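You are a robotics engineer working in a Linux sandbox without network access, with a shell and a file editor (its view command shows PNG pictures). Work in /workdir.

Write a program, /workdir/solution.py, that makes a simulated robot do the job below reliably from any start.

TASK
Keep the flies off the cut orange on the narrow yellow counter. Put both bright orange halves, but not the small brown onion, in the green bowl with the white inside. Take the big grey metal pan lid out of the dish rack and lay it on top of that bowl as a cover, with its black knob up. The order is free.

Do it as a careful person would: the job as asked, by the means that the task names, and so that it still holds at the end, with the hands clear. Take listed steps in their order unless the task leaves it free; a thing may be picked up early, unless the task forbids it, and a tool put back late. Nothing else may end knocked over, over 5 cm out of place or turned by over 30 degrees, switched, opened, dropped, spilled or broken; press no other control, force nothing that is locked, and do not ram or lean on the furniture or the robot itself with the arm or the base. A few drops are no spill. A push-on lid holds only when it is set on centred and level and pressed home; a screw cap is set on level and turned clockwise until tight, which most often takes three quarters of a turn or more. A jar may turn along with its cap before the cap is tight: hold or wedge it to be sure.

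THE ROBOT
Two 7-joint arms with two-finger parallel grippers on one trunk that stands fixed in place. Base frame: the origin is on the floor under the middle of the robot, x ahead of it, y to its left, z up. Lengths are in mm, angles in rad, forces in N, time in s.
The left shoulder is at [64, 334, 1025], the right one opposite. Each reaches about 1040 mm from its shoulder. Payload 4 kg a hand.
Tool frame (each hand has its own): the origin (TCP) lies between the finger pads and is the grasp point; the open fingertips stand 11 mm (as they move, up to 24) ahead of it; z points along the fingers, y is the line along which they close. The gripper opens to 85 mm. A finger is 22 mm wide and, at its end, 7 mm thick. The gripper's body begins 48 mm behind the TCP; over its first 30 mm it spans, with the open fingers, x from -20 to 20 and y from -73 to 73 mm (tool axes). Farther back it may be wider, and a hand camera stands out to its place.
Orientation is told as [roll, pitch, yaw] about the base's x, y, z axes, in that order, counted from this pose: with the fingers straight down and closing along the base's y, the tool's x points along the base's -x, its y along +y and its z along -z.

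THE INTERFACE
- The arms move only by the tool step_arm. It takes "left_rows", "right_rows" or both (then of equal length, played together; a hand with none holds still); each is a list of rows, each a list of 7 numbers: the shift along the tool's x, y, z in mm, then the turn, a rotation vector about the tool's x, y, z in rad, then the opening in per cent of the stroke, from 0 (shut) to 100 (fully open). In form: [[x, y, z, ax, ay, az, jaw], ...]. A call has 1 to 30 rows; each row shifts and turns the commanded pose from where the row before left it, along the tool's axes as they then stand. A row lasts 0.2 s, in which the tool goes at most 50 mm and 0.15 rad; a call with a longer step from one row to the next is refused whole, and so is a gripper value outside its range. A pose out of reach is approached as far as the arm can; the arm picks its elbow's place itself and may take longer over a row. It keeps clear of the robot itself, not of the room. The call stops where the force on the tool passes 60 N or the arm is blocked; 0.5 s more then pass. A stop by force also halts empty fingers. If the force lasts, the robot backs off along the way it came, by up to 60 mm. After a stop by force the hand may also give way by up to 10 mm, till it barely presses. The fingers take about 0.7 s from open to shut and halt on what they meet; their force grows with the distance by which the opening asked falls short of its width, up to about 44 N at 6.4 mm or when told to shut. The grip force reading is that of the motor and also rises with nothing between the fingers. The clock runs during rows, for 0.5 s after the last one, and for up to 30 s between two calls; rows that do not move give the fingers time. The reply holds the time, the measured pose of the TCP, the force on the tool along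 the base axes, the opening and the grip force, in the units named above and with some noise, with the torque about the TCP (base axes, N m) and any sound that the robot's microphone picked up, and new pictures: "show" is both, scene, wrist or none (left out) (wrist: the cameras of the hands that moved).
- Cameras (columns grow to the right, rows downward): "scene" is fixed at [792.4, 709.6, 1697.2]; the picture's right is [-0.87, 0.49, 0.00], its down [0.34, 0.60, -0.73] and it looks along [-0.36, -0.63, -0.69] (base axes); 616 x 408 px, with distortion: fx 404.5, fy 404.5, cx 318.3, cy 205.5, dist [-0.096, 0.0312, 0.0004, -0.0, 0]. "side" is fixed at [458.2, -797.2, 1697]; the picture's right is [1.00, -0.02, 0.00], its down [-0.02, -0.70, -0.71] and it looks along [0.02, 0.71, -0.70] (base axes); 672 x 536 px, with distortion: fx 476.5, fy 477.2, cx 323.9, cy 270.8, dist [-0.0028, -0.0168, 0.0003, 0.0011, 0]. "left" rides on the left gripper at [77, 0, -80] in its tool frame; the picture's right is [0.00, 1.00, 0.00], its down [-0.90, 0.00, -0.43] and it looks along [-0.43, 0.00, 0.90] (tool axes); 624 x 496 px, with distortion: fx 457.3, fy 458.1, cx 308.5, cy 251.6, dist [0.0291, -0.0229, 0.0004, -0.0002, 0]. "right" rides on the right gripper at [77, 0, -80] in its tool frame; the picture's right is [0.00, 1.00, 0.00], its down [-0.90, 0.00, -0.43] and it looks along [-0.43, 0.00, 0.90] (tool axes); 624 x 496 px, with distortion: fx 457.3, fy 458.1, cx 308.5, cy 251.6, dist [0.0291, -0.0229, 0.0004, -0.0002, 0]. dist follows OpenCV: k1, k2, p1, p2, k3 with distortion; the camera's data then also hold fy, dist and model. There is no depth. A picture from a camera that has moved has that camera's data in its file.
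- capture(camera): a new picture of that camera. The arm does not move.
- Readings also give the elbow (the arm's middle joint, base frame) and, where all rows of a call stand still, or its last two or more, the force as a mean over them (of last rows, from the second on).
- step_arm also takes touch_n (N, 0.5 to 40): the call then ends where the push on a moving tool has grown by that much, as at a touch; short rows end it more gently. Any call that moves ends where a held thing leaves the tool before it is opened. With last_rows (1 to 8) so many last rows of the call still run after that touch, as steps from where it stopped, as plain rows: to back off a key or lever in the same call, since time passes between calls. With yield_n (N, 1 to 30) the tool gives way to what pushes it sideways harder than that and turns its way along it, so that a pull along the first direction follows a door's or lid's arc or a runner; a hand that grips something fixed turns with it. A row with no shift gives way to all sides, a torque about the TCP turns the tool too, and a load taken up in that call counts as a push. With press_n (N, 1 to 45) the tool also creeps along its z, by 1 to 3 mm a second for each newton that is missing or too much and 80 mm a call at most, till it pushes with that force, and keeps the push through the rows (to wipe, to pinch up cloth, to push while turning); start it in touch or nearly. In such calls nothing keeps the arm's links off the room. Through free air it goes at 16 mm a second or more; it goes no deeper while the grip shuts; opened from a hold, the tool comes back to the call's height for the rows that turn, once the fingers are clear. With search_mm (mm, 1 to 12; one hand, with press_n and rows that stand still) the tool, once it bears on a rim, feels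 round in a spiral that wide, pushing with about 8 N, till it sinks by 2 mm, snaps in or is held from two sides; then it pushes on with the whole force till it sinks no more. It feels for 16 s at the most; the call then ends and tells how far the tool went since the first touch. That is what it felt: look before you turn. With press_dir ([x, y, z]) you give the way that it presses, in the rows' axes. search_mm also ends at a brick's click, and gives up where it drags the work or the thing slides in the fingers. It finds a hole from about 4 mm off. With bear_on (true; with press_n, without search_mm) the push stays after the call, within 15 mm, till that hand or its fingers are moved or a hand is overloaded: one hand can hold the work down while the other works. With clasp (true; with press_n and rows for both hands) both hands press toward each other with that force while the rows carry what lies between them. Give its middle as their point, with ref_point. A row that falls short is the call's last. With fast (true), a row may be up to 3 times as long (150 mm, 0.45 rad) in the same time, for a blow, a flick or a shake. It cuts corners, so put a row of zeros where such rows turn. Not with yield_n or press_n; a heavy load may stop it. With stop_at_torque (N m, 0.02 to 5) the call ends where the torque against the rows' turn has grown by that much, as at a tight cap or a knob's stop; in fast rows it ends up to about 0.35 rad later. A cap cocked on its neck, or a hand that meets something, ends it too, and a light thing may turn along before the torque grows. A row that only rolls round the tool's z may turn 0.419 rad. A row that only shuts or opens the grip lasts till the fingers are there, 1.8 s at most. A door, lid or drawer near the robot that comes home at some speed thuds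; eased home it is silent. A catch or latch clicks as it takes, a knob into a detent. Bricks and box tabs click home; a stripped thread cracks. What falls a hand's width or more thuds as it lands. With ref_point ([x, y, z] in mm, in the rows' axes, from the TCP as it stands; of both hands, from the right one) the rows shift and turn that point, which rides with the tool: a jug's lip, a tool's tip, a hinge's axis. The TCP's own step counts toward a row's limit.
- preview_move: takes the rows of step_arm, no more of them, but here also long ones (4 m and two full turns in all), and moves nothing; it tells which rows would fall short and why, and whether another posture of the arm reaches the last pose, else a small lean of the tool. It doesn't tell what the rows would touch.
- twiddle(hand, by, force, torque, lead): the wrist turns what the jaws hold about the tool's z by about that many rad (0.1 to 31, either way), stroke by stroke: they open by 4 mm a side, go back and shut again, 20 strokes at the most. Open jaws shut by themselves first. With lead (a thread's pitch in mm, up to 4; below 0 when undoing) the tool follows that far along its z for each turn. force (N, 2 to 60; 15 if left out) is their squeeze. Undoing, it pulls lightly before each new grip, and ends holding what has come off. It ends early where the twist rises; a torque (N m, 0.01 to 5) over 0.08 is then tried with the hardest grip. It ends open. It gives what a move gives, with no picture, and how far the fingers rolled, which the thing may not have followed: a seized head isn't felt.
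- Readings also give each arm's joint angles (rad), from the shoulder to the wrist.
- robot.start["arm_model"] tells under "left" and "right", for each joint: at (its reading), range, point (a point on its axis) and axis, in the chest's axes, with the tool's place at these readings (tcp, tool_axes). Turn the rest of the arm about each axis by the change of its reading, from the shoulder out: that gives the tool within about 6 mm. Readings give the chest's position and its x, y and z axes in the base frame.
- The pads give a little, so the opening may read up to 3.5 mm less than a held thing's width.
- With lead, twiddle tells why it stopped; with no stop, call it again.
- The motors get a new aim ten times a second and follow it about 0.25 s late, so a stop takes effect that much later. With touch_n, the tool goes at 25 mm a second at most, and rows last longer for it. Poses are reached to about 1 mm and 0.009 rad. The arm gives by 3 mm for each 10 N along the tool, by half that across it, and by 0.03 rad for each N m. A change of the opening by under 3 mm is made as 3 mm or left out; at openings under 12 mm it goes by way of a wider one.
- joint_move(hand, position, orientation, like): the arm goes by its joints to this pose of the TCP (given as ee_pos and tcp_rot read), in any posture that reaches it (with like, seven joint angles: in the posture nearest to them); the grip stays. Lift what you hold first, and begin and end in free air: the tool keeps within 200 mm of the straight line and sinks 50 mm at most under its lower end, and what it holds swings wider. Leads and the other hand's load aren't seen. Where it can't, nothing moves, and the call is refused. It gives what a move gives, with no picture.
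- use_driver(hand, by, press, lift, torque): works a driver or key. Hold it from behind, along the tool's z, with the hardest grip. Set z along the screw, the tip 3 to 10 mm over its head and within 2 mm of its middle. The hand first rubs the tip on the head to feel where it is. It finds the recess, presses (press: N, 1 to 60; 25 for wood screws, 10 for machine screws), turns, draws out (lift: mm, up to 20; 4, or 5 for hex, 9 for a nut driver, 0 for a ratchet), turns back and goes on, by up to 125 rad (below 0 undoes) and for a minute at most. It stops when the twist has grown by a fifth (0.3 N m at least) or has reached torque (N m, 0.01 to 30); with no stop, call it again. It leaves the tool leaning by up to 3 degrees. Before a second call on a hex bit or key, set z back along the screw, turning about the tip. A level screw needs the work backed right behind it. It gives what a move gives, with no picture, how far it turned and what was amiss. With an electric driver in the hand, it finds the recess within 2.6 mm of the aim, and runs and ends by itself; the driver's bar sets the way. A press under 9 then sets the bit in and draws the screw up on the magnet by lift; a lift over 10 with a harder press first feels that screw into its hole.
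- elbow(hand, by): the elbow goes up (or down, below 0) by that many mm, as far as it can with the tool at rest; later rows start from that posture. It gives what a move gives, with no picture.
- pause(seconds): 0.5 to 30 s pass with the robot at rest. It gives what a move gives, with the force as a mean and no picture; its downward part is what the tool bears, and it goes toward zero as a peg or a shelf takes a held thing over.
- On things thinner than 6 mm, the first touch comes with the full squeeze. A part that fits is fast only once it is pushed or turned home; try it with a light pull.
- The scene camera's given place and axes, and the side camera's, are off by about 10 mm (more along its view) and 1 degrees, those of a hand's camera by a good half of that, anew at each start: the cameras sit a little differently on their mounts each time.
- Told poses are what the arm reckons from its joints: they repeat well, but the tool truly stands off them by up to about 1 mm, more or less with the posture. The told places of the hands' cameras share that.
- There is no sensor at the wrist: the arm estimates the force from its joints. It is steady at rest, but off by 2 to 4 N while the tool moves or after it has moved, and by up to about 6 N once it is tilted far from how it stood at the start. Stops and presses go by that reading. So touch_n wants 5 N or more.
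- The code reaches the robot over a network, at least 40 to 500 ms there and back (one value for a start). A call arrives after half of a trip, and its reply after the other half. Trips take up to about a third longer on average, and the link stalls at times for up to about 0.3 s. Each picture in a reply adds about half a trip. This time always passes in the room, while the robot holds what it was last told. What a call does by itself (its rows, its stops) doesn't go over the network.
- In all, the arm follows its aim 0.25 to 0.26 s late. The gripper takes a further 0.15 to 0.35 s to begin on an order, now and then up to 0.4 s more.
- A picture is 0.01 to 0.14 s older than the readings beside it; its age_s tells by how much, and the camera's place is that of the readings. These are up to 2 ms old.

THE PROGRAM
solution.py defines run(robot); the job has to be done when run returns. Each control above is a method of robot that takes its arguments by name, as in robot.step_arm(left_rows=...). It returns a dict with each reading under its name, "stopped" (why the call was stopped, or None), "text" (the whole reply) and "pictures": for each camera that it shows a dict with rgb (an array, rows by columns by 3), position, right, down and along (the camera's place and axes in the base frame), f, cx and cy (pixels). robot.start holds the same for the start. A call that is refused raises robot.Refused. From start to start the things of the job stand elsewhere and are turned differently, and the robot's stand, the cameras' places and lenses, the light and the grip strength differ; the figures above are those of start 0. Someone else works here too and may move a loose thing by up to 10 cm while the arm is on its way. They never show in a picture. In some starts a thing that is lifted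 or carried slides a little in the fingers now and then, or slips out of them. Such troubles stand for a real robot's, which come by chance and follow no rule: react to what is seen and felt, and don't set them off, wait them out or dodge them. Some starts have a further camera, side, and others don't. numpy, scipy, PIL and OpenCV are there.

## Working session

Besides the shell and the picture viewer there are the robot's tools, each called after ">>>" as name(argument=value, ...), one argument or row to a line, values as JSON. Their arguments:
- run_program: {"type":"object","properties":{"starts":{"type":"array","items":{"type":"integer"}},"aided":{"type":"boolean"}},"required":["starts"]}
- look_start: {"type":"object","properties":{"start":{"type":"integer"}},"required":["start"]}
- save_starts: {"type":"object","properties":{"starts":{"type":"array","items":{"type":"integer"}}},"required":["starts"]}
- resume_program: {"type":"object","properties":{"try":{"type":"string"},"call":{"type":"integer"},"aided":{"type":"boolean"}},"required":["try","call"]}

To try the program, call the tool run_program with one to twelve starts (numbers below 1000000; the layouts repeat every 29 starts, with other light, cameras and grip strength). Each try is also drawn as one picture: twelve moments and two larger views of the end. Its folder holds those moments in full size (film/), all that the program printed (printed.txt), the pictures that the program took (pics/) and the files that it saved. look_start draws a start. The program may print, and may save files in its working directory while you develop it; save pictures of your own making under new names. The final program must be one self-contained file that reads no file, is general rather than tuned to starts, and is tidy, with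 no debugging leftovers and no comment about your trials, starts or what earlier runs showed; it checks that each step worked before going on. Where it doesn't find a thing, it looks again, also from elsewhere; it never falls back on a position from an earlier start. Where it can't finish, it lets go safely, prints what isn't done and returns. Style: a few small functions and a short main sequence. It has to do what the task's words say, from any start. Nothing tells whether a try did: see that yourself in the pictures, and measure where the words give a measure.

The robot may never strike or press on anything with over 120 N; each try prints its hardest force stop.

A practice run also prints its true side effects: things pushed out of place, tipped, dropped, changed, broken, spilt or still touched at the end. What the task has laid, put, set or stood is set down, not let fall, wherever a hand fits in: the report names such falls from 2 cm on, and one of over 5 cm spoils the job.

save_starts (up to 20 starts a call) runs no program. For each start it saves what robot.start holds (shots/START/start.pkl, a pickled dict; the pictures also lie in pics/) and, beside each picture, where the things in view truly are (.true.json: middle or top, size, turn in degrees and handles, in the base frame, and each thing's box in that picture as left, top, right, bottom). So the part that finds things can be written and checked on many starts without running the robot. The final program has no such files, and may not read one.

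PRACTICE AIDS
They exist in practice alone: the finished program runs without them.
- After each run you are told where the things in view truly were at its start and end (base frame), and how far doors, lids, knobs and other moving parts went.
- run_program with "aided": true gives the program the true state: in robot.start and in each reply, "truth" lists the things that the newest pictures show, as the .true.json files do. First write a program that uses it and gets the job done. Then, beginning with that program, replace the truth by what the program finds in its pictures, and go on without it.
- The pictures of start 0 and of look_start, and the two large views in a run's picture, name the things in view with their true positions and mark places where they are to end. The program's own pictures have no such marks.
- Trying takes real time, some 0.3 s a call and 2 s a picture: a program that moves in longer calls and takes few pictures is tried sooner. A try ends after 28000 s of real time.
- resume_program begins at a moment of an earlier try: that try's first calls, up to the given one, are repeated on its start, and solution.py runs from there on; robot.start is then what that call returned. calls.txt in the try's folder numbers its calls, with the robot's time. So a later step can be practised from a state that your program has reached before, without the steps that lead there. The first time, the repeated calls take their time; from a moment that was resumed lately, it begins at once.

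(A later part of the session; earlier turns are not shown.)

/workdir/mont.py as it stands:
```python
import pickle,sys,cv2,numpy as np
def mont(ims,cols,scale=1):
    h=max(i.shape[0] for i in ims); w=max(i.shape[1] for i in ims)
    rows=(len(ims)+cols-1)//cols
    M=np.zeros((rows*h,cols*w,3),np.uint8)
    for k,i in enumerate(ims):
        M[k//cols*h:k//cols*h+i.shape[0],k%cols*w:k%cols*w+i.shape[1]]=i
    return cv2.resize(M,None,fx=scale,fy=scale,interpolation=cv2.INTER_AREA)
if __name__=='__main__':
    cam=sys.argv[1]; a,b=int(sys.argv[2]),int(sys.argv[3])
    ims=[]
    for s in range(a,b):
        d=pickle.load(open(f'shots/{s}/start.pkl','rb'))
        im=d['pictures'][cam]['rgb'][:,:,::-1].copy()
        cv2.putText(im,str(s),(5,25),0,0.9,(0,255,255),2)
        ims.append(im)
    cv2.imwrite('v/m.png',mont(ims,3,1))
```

```bash
cd /workdir; ls; ls runs; cat base.py; cat cal.py
```

```text
base.py
cal.py
dump.py
kin.py
mont.py
mp.py
opt.py
opt2.py
pics
runs
shots
solution.py
start0
t1.py
t2.py
v
003_start0
004_start0
005_start0
006_start0
006_start11
006_start2
007_start0
008_start0
009_start0
010_start0
import numpy as np, cv2, pickle
from scipy.spatial.transform import Rotation as Rot
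R0=np.diag([-1.,1,-1])
def rpy(r,p,y): return Rot.from_euler('xyz',[r,p,y]).as_matrix()@R0
class Arm:
    def __init__(s,robot,hand):
        s.robot,s.hand=robot,hand; s.jaw=100; s.update(robot.start)
    def update(s,r):
        s.r=r; s.p=np.array(r[s.hand+'_ee_pos'],float); s.R=rpy(*r[s.hand+'_tcp_rot'])
        return r
    def rows(s,p,R,step=40,turn=0.12):
        rv=Rot.from_matrix(s.R.T@R).as_rotvec(); d=np.array(p)-s.p
        n=int(max(1,np.ceil(np.linalg.norm(d)/step),np.ceil(np.linalg.norm(rv)/turn)))
        out=[]
        for i in range(n):
            Ri=s.R@Rot.from_rotvec(rv*i/n).as_matrix()
            out.append([*map(float,Ri.T@d/n),*map(float,rv/n),s.jaw])
        return out
    def go(s,p,R=None,step=40,turn=0.12,**k):
        R=s.R if R is None else R
        rows=s.rows(p,R,step,turn)
        for i in range(0,len(rows),30):
            r=s.update(s.robot.step_arm(**{s.hand+'_rows':rows[i:i+30]},**k))
            if r['stopped']: break
        print(s.hand,'go',np.round(p),'err',np.round(s.p-p,1),round(Rot.from_matrix(s.R.T@R).magnitude(),3),(r['stopped'] or '')[:70],'F',r[s.hand+'_wrist_force'],'w',r[s.hand+'_width'],r[s.hand+'_grip_force'],'q7',r[s.hand+'_joint angles'][6])
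        return r
    def grip(s,jaw):
        s.jaw=jaw
        r=s.update(s.robot.step_arm(**{s.hand+'_rows':[[0,0,0,0,0,0,jaw]]*4}))
        print(s.hand,'grip',jaw,r[s.hand+'_width'],r[s.hand+'_grip_force'],r[s.hand+'_wrist_force'],r[s.hand+'_wrist_torque'],r['stopped'])
        return r
    def pic(s,name,cam=None):
        r=s.robot.capture(camera=cam or s.hand)
        pickle.dump(dict(r),open(name+'.pkl','wb'))
        return r
d=np.radians
def tr(r,*names):
    for t in r.get('truth',[]):
        if t['name'] in names: print('   ',t['name'],t['centre'],t['yaw'],t['tilt'],t['foot_top_z'],t.get('handles',''))
_log=open('log.txt','w')
def print(*a):
    _log.write(' '.join(map(str,a))+'\n'); _log.flush()
def state(r,B):
    out=[]
    for t in r['truth']:
        c=np.array(t['centre'])-np.r_[B[:2],895]
        if t['name'] in('orange half','enamel bowl','pan lid') and np.linalg.norm(c[:2])<110: out.append(f"{t['name'][:4]} {c.astype(int).tolist()} t{t['tilt']}")
    return ' | '.join(sorted(out))
def tipz(w): return np.sqrt(57.15**2-(w/2-4.9)**2)-32
def home(A,p,R,like):
    e=Rot.from_matrix(R@R0).as_euler('xyz')
    r=A.update(A.robot.joint_move(hand=A.hand,position=list(map(float,p)),orientation=list(map(float,e)),like=like)); print('home',A.p,r[A.hand+'_joint angles'],r['stopped'])
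def watch(robot,B,n=3,dt=1):
    for i in range(n): print('      ',state(robot.pause(seconds=dt),B))
def pick_tilted(R,o,gam,yaw,w=64):
    G=rpy(0,d(-gam),d(yaw))
    tcp=np.r_[o[:2],896.0]-G@[11*np.sign(gam),0,tipz(67)]+rpy(0,0,d(yaw))@[2*np.sign(gam),0,0]
    R.jaw=100
    R.go(tcp+[0,0,90],G); r=R.pic('pre')
    R.go(tcp,G,step=12); R.grip(w/.85)
    C=G.T@(np.r_[o[:2],895]-R.p)
    R.go(tcp+[0,0,110],G,step=20)
    return C
def things(robot):
    O=sorted([np.array(t['centre']) for t in robot.start['truth'] if t['name']=='orange half'],key=lambda o:-o[1])
    B=[np.array(t['centre']) for t in robot.start['truth'] if t['name']=='enamel bowl'][0]
    return O,B
def rel(R,r):
    t=min([t for t in r['truth'] if t['name']=='orange half'],key=lambda t:np.linalg.norm(np.array(t['centre'])-R.p))
    print('   held',np.round(R.R.T@(np.array(t['centre'])-R.p),1),t['tilt'])
import pickle,cv2,json,numpy as np
from scipy.optimize import least_squares
from scipy.ndimage import map_coordinates, gaussian_filter
from scipy.spatial.transform import Rotation as Rot
from base import rpy
class View:
    def __init__(s,pic):
        s.rgb=pic['rgb']; s.o=np.array(pic['position'],float)
        s.A=np.column_stack([pic['right'],pic['down'],pic['along']])
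        s.K=np.array([[pic['f'],0,pic['cx']],[0,pic.get('fy',pic['f']),pic['cy']],[0,0,1]]); s.dist=np.array(pic.get('dist',np.zeros(5)),float)
    def project(s,P):
        c=(np.atleast_2d(P)-s.o)@s.A
        return cv2.projectPoints(c,np.zeros(3),np.zeros(3),s.K,s.dist)[0][:,0]
    def rays(s,uv):
        n=cv2.undistortPoints(np.array(uv,float).reshape(-1,1,2),s.K,s.dist)[:,0]
        d=np.column_stack([n,np.ones(len(n))])@s.A.T
        return d/np.linalg.norm(d,axis=1,keepdims=True)
    def at_z(s,uv,z):
        d=s.rays(uv); return s.o+d*((z-s.o[2])/d[:,2])[:,None]
CAM_AT=np.array([77.,0,-80]); a=np.arctan2(0.4302,0.9027)
CAM_AX=np.column_stack([[0,1,0],[-np.cos(a),0,-np.sin(a)],[-np.sin(a),0,np.cos(a)]])
def outline(half=42.5,tip=11,hw=11,th=7):
    P,T=[],[]
    for s in (-1,1):
        for a,b,n in (((hw,half+th-1.5,tip),(hw,half+1.5,tip),8),((hw-4,half,tip),(-hw+4,half,tip),10),((-hw,half,tip-4),(-hw,half,tip-16),10),((hw,half+th,tip-9),(hw,half+th,tip-3),4)):
            a=np.array(a)*[1,s,1]; b=np.array(b)*[1,s,1]
            P+=list(np.linspace(a,b,n)); T+=[(b-a)/np.linalg.norm(b-a)*-s]*n
    return np.array(P),np.array(T)
def toolview(pic,x):
    v=View(pic); v.o=CAM_AT+x[:3]; v.A=CAM_AX@Rot.from_rotvec([0,0,x[3]]).as_matrix(); return v
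def fit(pics,**k):
    P,T=outline(**k)
    gs=[gaussian_filter(np.log(p['rgb'].astype(np.float32).mean(2)+20),1.2) for p in pics]
    g=np.mean(gs,0); gy,gx=np.gradient(g)
    def normals(v):
        uv=v.project(P); t=v.project(P+T*.1)-uv; t/=np.linalg.norm(t,axis=1,keepdims=True)
        return uv,np.column_stack([t[:,1],-t[:,0]])
    v=toolview(pics[0],np.zeros(4)); uv,n=normals(v)
    h=len(P)//2; shifts=[]
    S=np.mgrid[-60:61,-60:61].reshape(2,-1).T
    tgt=uv.copy(); sc=[]
    for sl in (slice(0,h),slice(h,None)):
        q=np.round(uv[sl][None]+S[:,None]).astype(int)
        u=np.clip(q[...,0],0,g.shape[1]-1); w=np.clip(q[...,1],0,g.shape[0]-1)
        e=np.clip(gx[w,u]*n[sl,0]+gy[w,u]*n[sl,1],-.06,.06).mean(1)
        tgt[sl]+=S[e.argmax()]; sc.append(e.max())
    x=least_squares(lambda x:(toolview(pics[0],x).project(P)-tgt).ravel(),np.zeros(4)).x
    for reach in (6,3):
        uv,n=normals(toolview(pics[0],x)); t=np.arange(-reach,reach+.1,.25)
        q=uv[:,None]+n[:,None]*t[:,None]
        e=map_coordinates(gx,[q[...,1],q[...,0]],order=1)*n[:,:1]+map_coordinates(gy,[q[...,1],q[...,0]],order=1)*n[:,1:]
        tgt=uv+n*t[e.argmax(1)][:,None]; ok=e.max(1)>.02
        r=least_squares(lambda x:((toolview(pics[0],x).project(P)-tgt)*n).sum(1)[ok],x,loss='soft_l1',f_scale=.5); x=r.x
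    res=((toolview(pics[0],x).project(P)-tgt)*n).sum(1); res[~ok]=np.nan
    return x,res,sc,uv
if __name__=='__main__':
    X=[];RS=[]
    for s in range(40):
        d=pickle.load(open(f'shots/{s}/start.pkl','rb'))
        for h in ('left','right'):
            x,res,sc,uv=fit([d['pictures'][h]]); X.append(x); RS.append(res)
            if s<8 or np.nanmedian(abs(res))>.7 or min(sc)<.03: print(s,h,np.round(x[:3],1),round(np.degrees(x[3]),2),np.round(np.nanmedian(abs(res)),2),np.isfinite(res).sum(),np.round(sc,3))
            if s==2 and h=='right':
                im=cv2.resize(d['pictures'][h]['rgb'][:,:,::-1],None,fx=3,fy=3,interpolation=cv2.INTER_CUBIC)
                for u in uv: cv2.circle(im,tuple(np.round(u*3+1).astype(int)),2,(0,0,255),-1)
                cv2.imwrite('v/m.png',im[1000:])
    X=np.array(X); print(X.mean(0),X.std(0),np.median(X,0)); print(np.round(np.nanmedian(RS,0),1).reshape(2,-1))
```

```bash
cd /workdir; cat solution.py | tail -60; cat kin.py; cat mp.py; cat t2.py; nproc; free -g
```

```text
        return out
    def go(s,p,R=None,step=40,turn=0.12,**k):
        R=s.R if R is None else R
        rows=s.rows(p,R,step,turn)
        for i in range(0,len(rows),30):
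            r=s.update(s.robot.step_arm(**{s.hand+'_rows':rows[i:i+30]},**k))
            if r['stopped']: break
        print(s.hand,'go',np.round(p),'err',np.round(s.p-p,1),round(Rot.from_matrix(s.R.T@R).magnitude(),3),(r['stopped'] or '')[:70],'F',r[s.hand+'_wrist_force'],'w',r[s.hand+'_width'],r[s.hand+'_grip_force'],'q7',r[s.hand+'_joint angles'][6])
        return r
    def grip(s,jaw):
        s.jaw=jaw
        r=s.update(s.robot.step_arm(**{s.hand+'_rows':[[0,0,0,0,0,0,jaw]]*4}))
        print(s.hand,'grip',jaw,r[s.hand+'_width'],r[s.hand+'_grip_force'],r[s.hand+'_wrist_force'],r[s.hand+'_wrist_torque'],r['stopped'])
        return r
    def pic(s,name,cam=None):
        r=s.robot.capture(camera=cam or s.hand)
        pickle.dump(dict(r),open(name+'.pkl','wb'))
        return r
d=np.radians
def tr(r,*names):
    for t in r.get('truth',[]):
        if t['name'] in names: print('   ',t['name'],t['centre'],t['yaw'],t['tilt'],t['foot_top_z'],t.get('handles',''))
_log=open('log.txt','w')
def print(*a):
    _log.write(' '.join(map(str,a))+'\n'); _log.flush()
def state(r,B):
    out=[]
    for t in r['truth']:
        c=np.array(t['centre'])-np.r_[B[:2],895]
        if t['name'] in('orange half','enamel bowl','pan lid') and np.linalg.norm(c[:2])<110: out.append(f"{t['name'][:4]} {c.astype(int).tolist()} t{t['tilt']}")
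    return ' | '.join(sorted(out))
def tipz(w): return np.sqrt(57.15**2-(w/2-4.9)**2)-32
def home(A,p,R,like):
    e=Rot.from_matrix(R@R0).as_euler('xyz')
    r=A.update(A.robot.joint_move(hand=A.hand,position=list(map(float,p)),orientation=list(map(float,e)),like=like)); print('home',A.p,r[A.hand+'_joint angles'],r['stopped'])
def watch(robot,B,n=3,dt=1):
    for i in range(n): print('      ',state(robot.pause(seconds=dt),B))
def pick_tilted(R,o,gam,yaw,w=64):
    G=rpy(0,d(-gam),d(yaw))
    tcp=np.r_[o[:2],896.0]-G@[11*np.sign(gam),0,tipz(67)]+rpy(0,0,d(yaw))@[2*np.sign(gam),0,0]
    R.jaw=100
    R.go(tcp+[0,0,90],G); r=R.pic('pre')
    R.go(tcp,G,step=12); R.grip(w/.85)
    C=G.T@(np.r_[o[:2],895]-R.p)
    R.go(tcp+[0,0,110],G,step=20)
    return C
def things(robot):
    O=sorted([np.array(t['centre']) for t in robot.start['truth'] if t['name']=='orange half'],key=lambda o:-o[1])
    B=[np.array(t['centre']) for t in robot.start['truth'] if t['name']=='enamel bowl'][0]
    return O,B
def rel(R,r):
    t=min([t for t in r['truth'] if t['name']=='orange half'],key=lambda t:np.linalg.norm(np.array(t['centre'])-R.p))
    print('   held',np.round(R.R.T@(np.array(t['centre'])-R.p),1),t['tilt'])
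def run(robot):
    R=Arm(robot,'right')
    B=np.array([563,-143,925])
    R.go([520,-300,1080],rpy(0,0,d(-180))); R.go([560,-300,1080],rpy(0,0,d(-270)))
    r=R.pic('a'); o=min([t['centre'] for t in r['truth'] if t['name']=='orange half' and t['centre'][2]<916],key=lambda c:c[1])
    C=pick_tilted(R,np.array(o),35,-270); print(C); rel(R,R.pic('h'))
    R.go([530,-230,1050],rpy(0,0,d(-270))); print(state(R.pic('b'),B))
import numpy as np,pickle
from scipy.spatial.transform import Rotation as Rot
from scipy.optimize import least_squares
from base import rpy
D=pickle.load(open('shots/0/start.pkl','rb')); M=D['arm_model']; CH=np.array(D['chest position'])
def fk(hand,q,pts=False):
    m=M[hand]; R=np.eye(3); t=np.zeros(3); out=[]
    for a,p,q0,qi in zip(m['axis'],m['point'],m['at'],q):
        out.append(R@p+t+CH)
        Ri=Rot.from_rotvec(np.array(a)/np.linalg.norm(a)*(qi-q0)).as_matrix(); p=np.array(p)
        t=t+R@(p-Ri@p); R=R@Ri
    P=R@m['tcp']+t+CH; RR=R@np.array(m['tool_axes']).T
    return (P,RR,np.array(out)) if pts else (P,RR)
def ik(hand,p,R,q0,w=1e-2):
    lo,hi=np.array(M[hand]['range']).T
    def f(q):
        P,RR=fk(hand,q); return np.r_[(P-p)/100,Rot.from_matrix(RR.T@R).as_rotvec()*3,w*(q-q0)]
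    r=least_squares(f,np.clip(q0,lo+1e-3,hi-1e-3),bounds=(lo,hi)); return r.x,np.linalg.norm(r.fun[:6])*100
if __name__=='__main__':
    d=np.radians
    for b in ([583,-356],[587,-325],[593,-257],[564,-142],[563,26],[630,-105],[583,-440]):
        az=np.arctan2(b[1]-334,b[0]-64)
        for th in (30,37,45,55):
            R=rpy(0,d(th),az+np.pi)
            q,e=ik('left',np.r_[b,985],R,np.array([-az,.9,0,.8,0,.8,0]))
            print(b,th,np.round(q,2),round(e,1))
import sys,pickle,cv2
from mont import mont
d=sys.argv[1]; cols=int(sys.argv[2]); sc=float(sys.argv[3])
ims=[]
for n in sys.argv[4:]:
    if n.endswith('.png') or n.endswith('.jpg'): im=cv2.imread(f'{d}/{n}')
    else: im=list(pickle.load(open(f'{d}/{n}.pkl','rb'))['pictures'].values())[0]['rgb'][:,:,::-1].copy()
    cv2.putText(im,n[-20:],(5,20),0,0.6,(0,255,255),2); ims.append(im)
cv2.imwrite('v/m.png',mont(ims,cols,sc))
from cal import *
def load(f):
    return list(pickle.load(open(f,'rb'))['pictures'].values())[0]
def corrected(pic,x):
    v=View(pic); Rt=v.A@CAM_AX.T
    v.o=v.o+Rt@x[:3]; v.A=v.A@Rot.from_rotvec([0,0,x[3]]).as_matrix(); return v
if __name__=='__main__':
    pics=[load(f'runs/003_start0/r{i}.pkl') for i in range(5)]
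    x,res,sc,uv=fit(pics); print(x)
    out=[]
    for k in (4,2):
        v=corrected(pics[k],x)
        im=cv2.resize(v.rgb[:,:,::-1],None,fx=2,fy=2,interpolation=cv2.INTER_CUBIC)
        t=np.linspace(0,2*np.pi,60)
        for r,z in (((74,956),(70,940),(66,925),(60,912),(50,902),(35,895)) if k==4 else ((74,956),(35,900),(55,905))):
            for u in v.project(np.c_[564+r*np.cos(t),-142+r*np.sin(t),0*t+z]): cv2.circle(im,tuple(np.round(u*2+.5).astype(int)),1,(0,0,255),-1)
        out.append(im[40:800,230:1050])
    cv2.imwrite('v/m.png',np.hstack(out))
2
               total        used        free      shared  buff/cache   available
Mem:               3           0           3           0           0           3
Swap:              0           0           0
```

View /workdir/start0/pics/000_side.png

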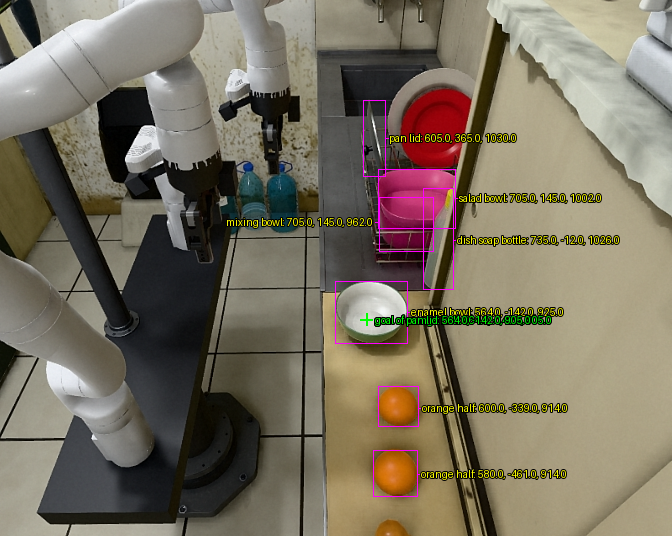

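```bash
cd /workdir; ls runs/010_start0 runs/010_start0/*/ | head -60; cat runs/010_start0/log.txt; cat runs/009_start0/log.txt; cat opt2.py
```

```text
runs/010_start0:
a.pkl
b.pkl
calls.txt
film
film.png
h.pkl
log.txt
pics
pre.pkl
printed.txt
solution.py

runs/010_start0/film/:
00_65s.png
01_70s.png
02_70s.png
03_77s.png
04_83s.png
05_84s.png
06_84s.png
07_91s.png
08_96s.png
09_102s.png
10_102s.png
11_103s.png

runs/010_start0/pics/:
065_scene.json
065_scene.png
069_right.json
069_right.png
071_right.json
071_right.png
076_right.json
076_right.png
079_right.json
079_right.png
right go [ 520 -300 1080] err [-0.1 -0.1 -0.4] 0.006  F [-0.9, 0.6, 0.5] w 85.2 0.0 q7 0.197
right go [ 560 -300 1080] err [ 0.  -0.1  0.4] 0.006  F [0.2, 0.1, -0.3] w 85.2 0.0 q7 -1.213
right go [ 592. -248. 1007.] err [-0.5 -0.1 -0.8] 0.005  F [1.5, 0.5, -0.5] w 85.2 0.0 q7 -0.96
right go [ 592. -248.  917.] err [-0.1  0.1  0.5] 0.004  F [0.9, -0.2, -0.6] w 85.2 0.1 q7 -0.81
right grip 75.29411764705883 66.8 14.0 [0.9, -0.4, 0.2] [-0.17, 0.18, 0.17] None
right go [ 592. -248. 1027.] err [ 0.3  0.1 -0.8] 0.003  F [1.6, -0.3, -2.2] w 66.8 14.4 q7 -0.998
[10.76760199 -0.4        20.78241438]
   held [-1.   0.3  5.4] 3
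right go [ 530 -230 1050] err [-0.1 -0.9  0.4] 0.01  F [-0.2, 0.6, -0.5] w 66.8 14.5 q7 -1.337
enam [-2, 4, 30] t0 | oran [-18, -6, 26] t180 | oran [-33, -86, 149] t38
right go [ 563. -144.  957.] err [-0.2 -0.1 -0.6] 0.005  F [-1.2, -0.5, -1.6] w 67.2 14.7 q7 2.663
right go [ 563. -144.  949.] err [0.2 0.6 0.6] 0.005  F [-1.4, -0.1, -2.2] w 67.2 14.4 q7 2.686
    enam [0, 0, 30] t0 | oran [1, 1, 50] t90 | oran [28, -102, 19] t0
right grip 89.41176470588236 76.3 0.0 [-1.2, -0.3, -1.5] [0.19, -0.22, 0.23] None
    enam [-1, 0, 30] t0 | oran [-16, -10, 26] t178 | oran [28, -102, 19] t0
       enam [-1, 0, 30] t0 | oran [-17, -11, 26] t180 | oran [28, -102, 19] t0
       enam [-1, 0, 30] t0 | oran [-17, -11, 26] t180 | oran [28, -102, 19] t0
       enam [-1, 0, 30] t0 | oran [-17, -11, 26] t180 | oran [28, -102, 19] t0
       enam [-1, 0, 30] t0 | oran [-17, -11, 26] t180 | oran [28, -102, 19] t0
       enam [-1, 0, 30] t0 | oran [-17, -11, 26] t180 | oran [28, -102, 19] t0
right go [ 563. -143. 1019.] err [ 0.3 -0.5  1.3] 0.007  F [0.2, 0.6, -1.5] w 76.3 0.1 q7 2.4
    enam [-1, 0, 30] t0 | oran [-17, -11, 26] t180 | oran [28, -102, 19] t0
right go [ 564 -143 1080] err [-0.2 -0.3 -1.2] 0.005  F [0.4, 1.3, -0.4] w 76.3 0.1 q7 1.346
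    enam [-1, 0, 30] t0 | oran [-17, -11, 26] t180 | oran [28, -102, 19] t0
[592.0, -245.0, 914.0]
exec(open('opt.py').read().split('rng=')[0])
rng=np.random.default_rng(0)
for lid in (0,2.3):
    out=[]
    def E(x): return x[2]+x[7]+13.9*(np.cos(x[3])+np.cos(x[8]))+max(lid,1e-3)*x[12]
    for i in range(160):
        x=np.r_[-30,0,35,rng.uniform(0,3.1),rng.uniform(0,6.3),30,0,35,rng.uniform(0,3.1),rng.uniform(0,6.3),rng.uniform(.5,2.5),rng.uniform(-1,1),80]
        s=minimize(E,x,constraints={'type':'ineq','fun':lambda x:np.r_[cons(x),x[12]-61]},method='SLSQP',options={'maxiter':300})
        if cons(s.x).min()>-.05: out.append(s.x)
    out.sort(key=E); last=0; print('lid',lid)
    for x in out:
        if E(x)-last>.3 and E(x)<E(out[0])+45:
            last=E(x); a1,a2=ax(*x[3:5]),ax(*x[8:10]); Z=np.array([[0,0,1.]])
            print(round(E(x),1),'n',sum(abs(E(y)-E(x))<.3 for y in out),'tops',np.round([sup(x[:3],a1,Z)[0],sup(x[5:8],a2,Z)[0]],1),np.round(x[:3]),np.round(a1,2),np.round(x[5:8]),np.round(a2,2))
```

```bash
cd /workdir; cat opt.py; time python3 opt2.py; cat runs/010_start0/printed.txt | tail -20; cat runs/009_start0/solution.py | tail -22
```

```text
import numpy as np
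from scipy.optimize import minimize
prof=np.array([(0,7),(34,7),(45,12),(55,19),(62,30),(67,45),(71,61),(80,100)],float)
segs=[]
for a,b in zip(prof[:-1],prof[1:]):
    t=(b-a)/np.linalg.norm(b-a); n=np.array([-t[1],t[0]]); segs.append((n,n@a))
N=np.array([s[0] for s in segs]); Dd=np.array([s[1] for s in segs])
r=37.
def sup(c,a,U):
    k=U@a; return U@c+r*np.where(k>=0,1,np.sqrt(np.maximum(1-k*k,1e-9)))
az=np.linspace(0,2*np.pi,36,endpoint=False)
UB=np.array([[-n[0]*np.cos(p),-n[0]*np.sin(p),-n[1]] for n in N for p in az]); DB=np.repeat(-Dd,len(az))
def ax(t,p): return np.array([np.sin(t)*np.cos(p),np.sin(t)*np.sin(p),np.cos(t)])
def cons(x):
    c1,a1,c2,a2,u,h=x[:3],ax(*x[3:5]),x[5:8],ax(*x[8:10]),ax(*x[10:12])[None],x[12]
    Z=np.array([[0,0,1.]])
    return np.r_[DB-sup(c1,a1,UB),DB-sup(c2,a2,UB),h-sup(c1,a1,Z),h-sup(c2,a2,Z),-(sup(c1,a1,u)+sup(c2,a2,-u))]
rng=np.random.default_rng(0); out=[]
for i in range(150):
    x=np.r_[-30,0,35,rng.uniform(0,3.1),rng.uniform(0,6.3),30,0,35,rng.uniform(0,3.1),rng.uniform(0,6.3),rng.uniform(.5,2.5),rng.uniform(-1,1),80]
    s=minimize(lambda x:x[12],x,constraints={'type':'ineq','fun':cons},method='SLSQP',options={'maxiter':300})
    if cons(s.x).min()>-.05: out.append(s.x)
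out.sort(key=lambda x:x[12]); last=0
for x in out:
    if x[12]-last>.15:
        last=x[12]; print(round(x[12],1),np.round(x[:3]),np.round(ax(*x[3:5]),2),np.round(x[5:8]),np.round(ax(*x[8:10]),2))
lid 0
64.4 n 49 tops [44.  70.2] [-26.  -2.  44.] [-0. -0. -1.] [26.  2. 44.] [ 0.71  0.06 -0.7 ]
67.8 n 31 tops [50.  80.1] [-18.   2.  13.] [ 0.16 -0.01  0.99] [26. -2. 44.] [ 0.97 -0.09 -0.22]
70.5 n 7 tops [63.4 63.4] [-3.  0. 26.] [-0.52  0.05  0.85] [26. -2. 44.] [ 0.52 -0.05 -0.85]
72.2 n 24 tops [49.3 76. ] [-16.   1.  12.] [ 0.14 -0.01  0.99] [52. -5. 39.] [-0.86  0.08  0.5 ]
74.3 n 41 tops [44.  72.2] [-26.   2.  44.] [-0.  0. -1.] [47. -4. 35.] [-0.76  0.07  0.65]
76.3 n 3 tops [50. 89.] [-18.  -2.  13.] [0.16 0.01 0.99] [43.  4. 54.] [-0.94 -0.08 -0.32]
78.0 n 3 tops [50.  65.1] [-18.   2.  13.] [ 0.16 -0.01  0.99] [34. -3. 65.] [-0. -0. -1.]
79.6 n 1 tops [61.7 55.5] [-33.  -3.  62.] [-0.  0. -1.] [27.  2. 19.] [-0.31 -0.03  0.95]
88.1 n 1 tops [44. 81.] [ 7.  2. 44.] [ 0. -0. -1.] [-14.  26.  44.] [-0. -0.  1.]
lid 2.3
212.7 n 19 tops [61.  54.7] [-26.  -2.  44.] [-0.46 -0.04 -0.89] [31.  3. 55.] [-0. -0. -1.]
216.2 n 13 tops [63.4 63.4] [-26.  -2.  44.] [-0.52 -0.05 -0.85] [ 3.  0. 26.] [0.52 0.05 0.85]
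220.8 n 47 tops [61.  57.5] [-32.   9.  61.] [-0. -0. -1.] [28. -7. 20.] [-0.35  0.09  0.93]
221.6 n 10 tops [61.  58.8] [-33.   3.  24.] [ 0.46 -0.04  0.89] [32. -3. 59.] [-0. -0. -1.]
226.3 n 55 tops [66.4 66.4] [-26.  -7.  44.] [-0.58 -0.15 -0.8 ] [38. 10. 29.] [-0.58 -0.16  0.8 ]
235.1 n 14 tops [50. 71.] [-18.   2.  13.] [ 0.16 -0.01  0.99] [15. -1. 34.] [ 0.59 -0.05  0.8 ]
    C=G.T@(np.r_[o[:2],895]-R.p)
    R.go(tcp+[0,0,110],G,step=20)
    return C
def things(robot):
    O=sorted([np.array(t['centre']) for t in robot.start['truth'] if t['name']=='orange half'],key=lambda o:-o[1])
    B=[np.array(t['centre']) for t in robot.start['truth'] if t['name']=='enamel bowl'][0]
    return O,B
def rel(R,r):
    t=min([t for t in r['truth'] if t['name']=='orange half'],key=lambda t:np.linalg.norm(np.array(t['centre'])-R.p))
    print('   held',np.round(R.R.T@(np.array(t['centre'])-R.p),1),t['tilt'])
def run(robot):
    R=Arm(robot,'right'); R.jaw=64/.85
    B=np.array([564,-143,925]); C=np.array([9,0,20.])
    P=rpy(0,d(55),d(-150)); u=np.array([np.cos(d(30)),np.sin(d(30)),0])
    tcp=np.r_[B[:2],895+50]+u*20-P@C
    R.go(tcp+[0,0,8],P,step=12)
    r=R.go(tcp,P,step=2); print('   ',state(r,B))
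    r=R.grip(76/.85); print('   ',state(r,B)); watch(robot,B,5,.5)
    r=R.go(R.p+[0,0,70],P,step=10); print('   ',state(r,B))
    R.go(np.r_[B[:2],1080],rpy(0,0,d(-90))); print('   ',state(R.pic('m0'),B))
    o=min([t['centre'] for t in R.pic('s','scene')['truth'] if t['name']=='orange half'],key=lambda c:c[1])
    print(o)
real	0m36.782s
user	1m12.687s
sys	0m0.072s
```

```bash
cd /workdir; ls runs/004_start0 runs/004_start0/film; cat runs/004_start0/log.txt 2>/dev/null | head -50; tail -32 runs/004_start0/solution.py
```

```text
runs/004_start0:
a0.pkl
a1.pkl
a10.pkl
a11.pkl
a12.pkl
a2.pkl
a3.pkl
a4.pkl
a5.pkl
a6.pkl
a7.pkl
a8.pkl
a9.pkl
calls.txt
film
film.png
pics
printed.txt
s12.pkl
s5.pkl
s7.pkl
s9.pkl
solution.py

runs/004_start0/film:
00_0s.png
01_6s.png
02_6s.png
03_13s.png
04_18s.png
05_18s.png
06_27s.png
07_27s.png
08_33s.png
09_38s.png
10_38s.png
11_41s.png
    def pic(s,name,cam=None):
        r=s.robot.capture(camera=cam or s.hand)
        pickle.dump(dict(r),open(name+'.pkl','wb'))
        return r
def tr(r,*names):
    for t in r.get('truth',[]):
        if t['name'] in names: print('   ',t['name'],t['centre'],t['yaw'],t['tilt'],t['foot_top_z'],t.get('handles',''))
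def run(robot):
    L,Rr=Arm(robot,'left'),Arm(robot,'right')
    d=np.radians
    T={t['name']:t for t in robot.start['truth']}
    K=np.array(T['pan lid']['handles'][0]); B=np.array(T['enamel bowl']['centre'])
    Rr.go([400,-500,1150],rpy(0,0,d(-45)))
    G=rpy(0,d(-60),0)
    L.jaw=65
    tcp=K+G@[-3,0,-12]
    L.go(tcp-G[:,2]*90,G); L.pic('a0')
    L.go(tcp-G[:,2]*25,G); L.pic('a1')
    L.go(tcp,G,step=5,touch_n=8); L.pic('a2')
    L.grip(0); tr(L.pic('a3'),'pan lid')
    L.go(L.p+[-5,0,20],G,step=5); tr(L.pic('a4'),'pan lid')
    L.go(L.p+[-35,0,130],G,step=20); tr(L.pic('a5'),'pan lid'); L.pic('s5','side')
    L.go([470,K[1]-30,1200],G,step=20); tr(L.pic('a6'),'pan lid')
    az=np.arctan2(B[1]-334,B[0]-64)
    P=rpy(0,d(45),az+np.pi)
    L.go([500,150,1200],P,step=20,turn=.1); tr(L.pic('a7'),'pan lid'); L.pic('s7','side')
    off=P@[-3,0,-12]
    L.go(np.r_[B[:2],1100]+off,P,step=25); tr(L.pic('a8'),'pan lid')
    L.go(np.r_[B[:2],1010]+off,P,step=25); tr(L.pic('a9'),'pan lid'); L.pic('s9','side')
    L.go(np.r_[B[:2],950]+off,P,step=3,touch_n=6); tr(L.pic('a10'),'pan lid','enamel bowl')
    L.grip(65); tr(L.pic('a11'),'pan lid','enamel bowl')
    L.go(L.p-P[:,2]*80,P,step=20); tr(L.pic('a12'),'pan lid','enamel bowl'); L.pic('s12','side')
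```

```bash
cd /workdir; python3 mp.py runs/004_start0 3 1.0 a0 a2 a3 a5 s7 s12; cat runs/004_start0/printed.txt | cut -c1-200 | head -50
```

```text
right go [ 400 -500 1150] err [-0.1  0.4  1.2] 0.005 None F [-0.2, 0.4, 0.0] T [0.1, 0.04, -0.01] w 85.2 q [1.693, -0.354, 1.756, 1.377, 0.356, 1.689, 2.473] t 3.0
left go [ 501.  365. 1079.] err [ 0.2 -0.6 -0.6] 0.002 None F [-3.1, -1.1, 0.0] T [0.05, -0.4, -0.06] w 55.2 q [-0.106, -0.143, 0.084, 2.435, 0.707, -0.244, 2.555] t 6.4
left go [ 557.  365. 1046.] err [ 0.3  0.5 -0.1] 0.004 None F [-3.2, -2.6, -2.8] T [0.1, -0.78, 0.24] w 55.2 q [-0.173, 0.079, -0.016, 2.374, 0.375, -0.374, 2.869] t 7.9
left go [ 579.  365. 1034.] err [-0.7  0.   0.7] 0.004 None F [-2.5, -1.3, 0.3] T [0.14, -0.25, 0.01] w 55.2 q [-0.141, 0.152, 0.002, 2.342, 0.311, -0.41, 2.925] t 10.0
left grip 0 27.6 43.8 [-3.2, 0.0, -1.3] [0.01, -0.61, -0.03] None
    pan lid [605.0, 365.0, 1030.0] -180.0 105 [903.0, 1156.0] [[588.0, 365.0, 1025.0]]
left go [ 573.  365. 1054.] err [ 0.1 -0.2 -0.3] 0.002 None F [-1.7, 0.8, -3.2] T [-0.02, -0.25, -0.25] w 27.6 q [-0.159, 0.093, -0.016, 2.323, 0.372, -0.339, 2.864] t 14.6
    pan lid [600.0, 364.0, 1048.0] -180.0 99 [921.0, 1175.0] [[583.0, 364.0, 1045.0]]
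left go [ 538.  365. 1184.] err [0.1 0.9 0.4] 0.007 None F [-2.3, 0.1, -5.2] T [-0.06, -0.48, -0.1] w 27.6 q [-0.503, -0.204, -0.251, 2.08, 2.272, -0.332, 0.932] t 18.0
    pan lid [565.0, 366.0, 1164.0] 11.0 70 [1034.0, 1294.0] [[548.0, 365.0, 1170.0]]
left go [ 470.  335. 1200.] err [ 1.  -0.7 -0.4] 0.006 None F [-1.7, 0.0, -5.5] T [0.09, -0.49, -0.12] w 27.6 q [-0.618, -0.436, -0.304, 2.15, 2.314, -0.497, 0.817] t 20.3
    pan lid [497.0, 334.0, 1180.0] 12.0 70 [1049.0, 1310.0] [[480.0, 333.0, 1186.0]]
left go [ 500  150 1200] err [0.  0.4 0.2] 0.002 None F [-0.2, 0.3, -3.2] T [0.07, -0.01, -0.01] w 27.6 q [-1.663, -0.438, -1.143, 1.698, 1.986, -1.417, -1.81] t 27.0
    pan lid [517.0, 132.0, 1179.0] 141.0 35 [1077.0, 1282.0] [[511.0, 140.0, 1194.0]]
left go [ 556. -135. 1106.] err [ 1.7  0.4 -0.9] 0.003 None F [-1.9, 0.5, -2.5] T [0.13, -0.24, -0.01] w 27.6 q [-1.688, -0.894, -1.489, 1.44, 1.646, -1.189, -2.239] t 31.0
    pan lid [575.0, -153.0, 1084.0] 141.0 35 [982.0, 1186.0] [[568.0, -145.0, 1099.0]]
left go [ 556. -135. 1016.] err [-0.7 -0.1  0.3] 0.008 None F [-1.7, -1.1, -4.1] T [0.2, -0.41, 0.22] w 27.6 q [-1.67, -0.988, -1.58, 1.616, 1.485, -1.08, -2.068] t 32.9
    pan lid [568.0, -149.0, 993.0] 139.0 10 [940.0, 1046.0] [[568.0, -146.0, 1010.0]]
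left go [ 556. -135.  956.] err [-1.  -0.5 51.3] 0.007 stopped in row 5 (left hand): the force on the tool changed by as much as was asked; the commanded pose now lies on the row's line, as far along 
    enamel bowl [566.0, -138.0, 930.0] -180.0 7 [889.0, 971.0] 
    pan lid [567.0, -149.0, 984.0] 138.0 7 [941.0, 1027.0] [[567.0, -146.0, 1002.0]]
left grip 65 55.6 0.1 [-3.1, -0.4, -0.4] [0.0, -0.47, 0.35] None
    enamel bowl [565.0, -142.0, 925.0] -179.0 0 [895.0, 956.0] 
    pan lid [568.0, -148.0, 978.0] 138.0 0 [956.0, 1001.0] [[568.0, -148.0, 996.0]]
left go [ 514.  -96. 1064.] err [-0.   0.6  0.3] 0.005 None F [-1.1, -1.1, -2.0] T [-0.07, -0.32, 0.1] w 55.6 q [-1.564, -0.862, -1.468, 1.714, 1.607, -1.126, -2.046] t 39.9
    enamel bowl [565.0, -142.0, 925.0] -179.0 0 [895.0, 956.0] 
    pan lid [568.0, -148.0, 978.0] 138.0 0 [956.0, 1001.0] [[568.0, -148.0, 996.0]]
```

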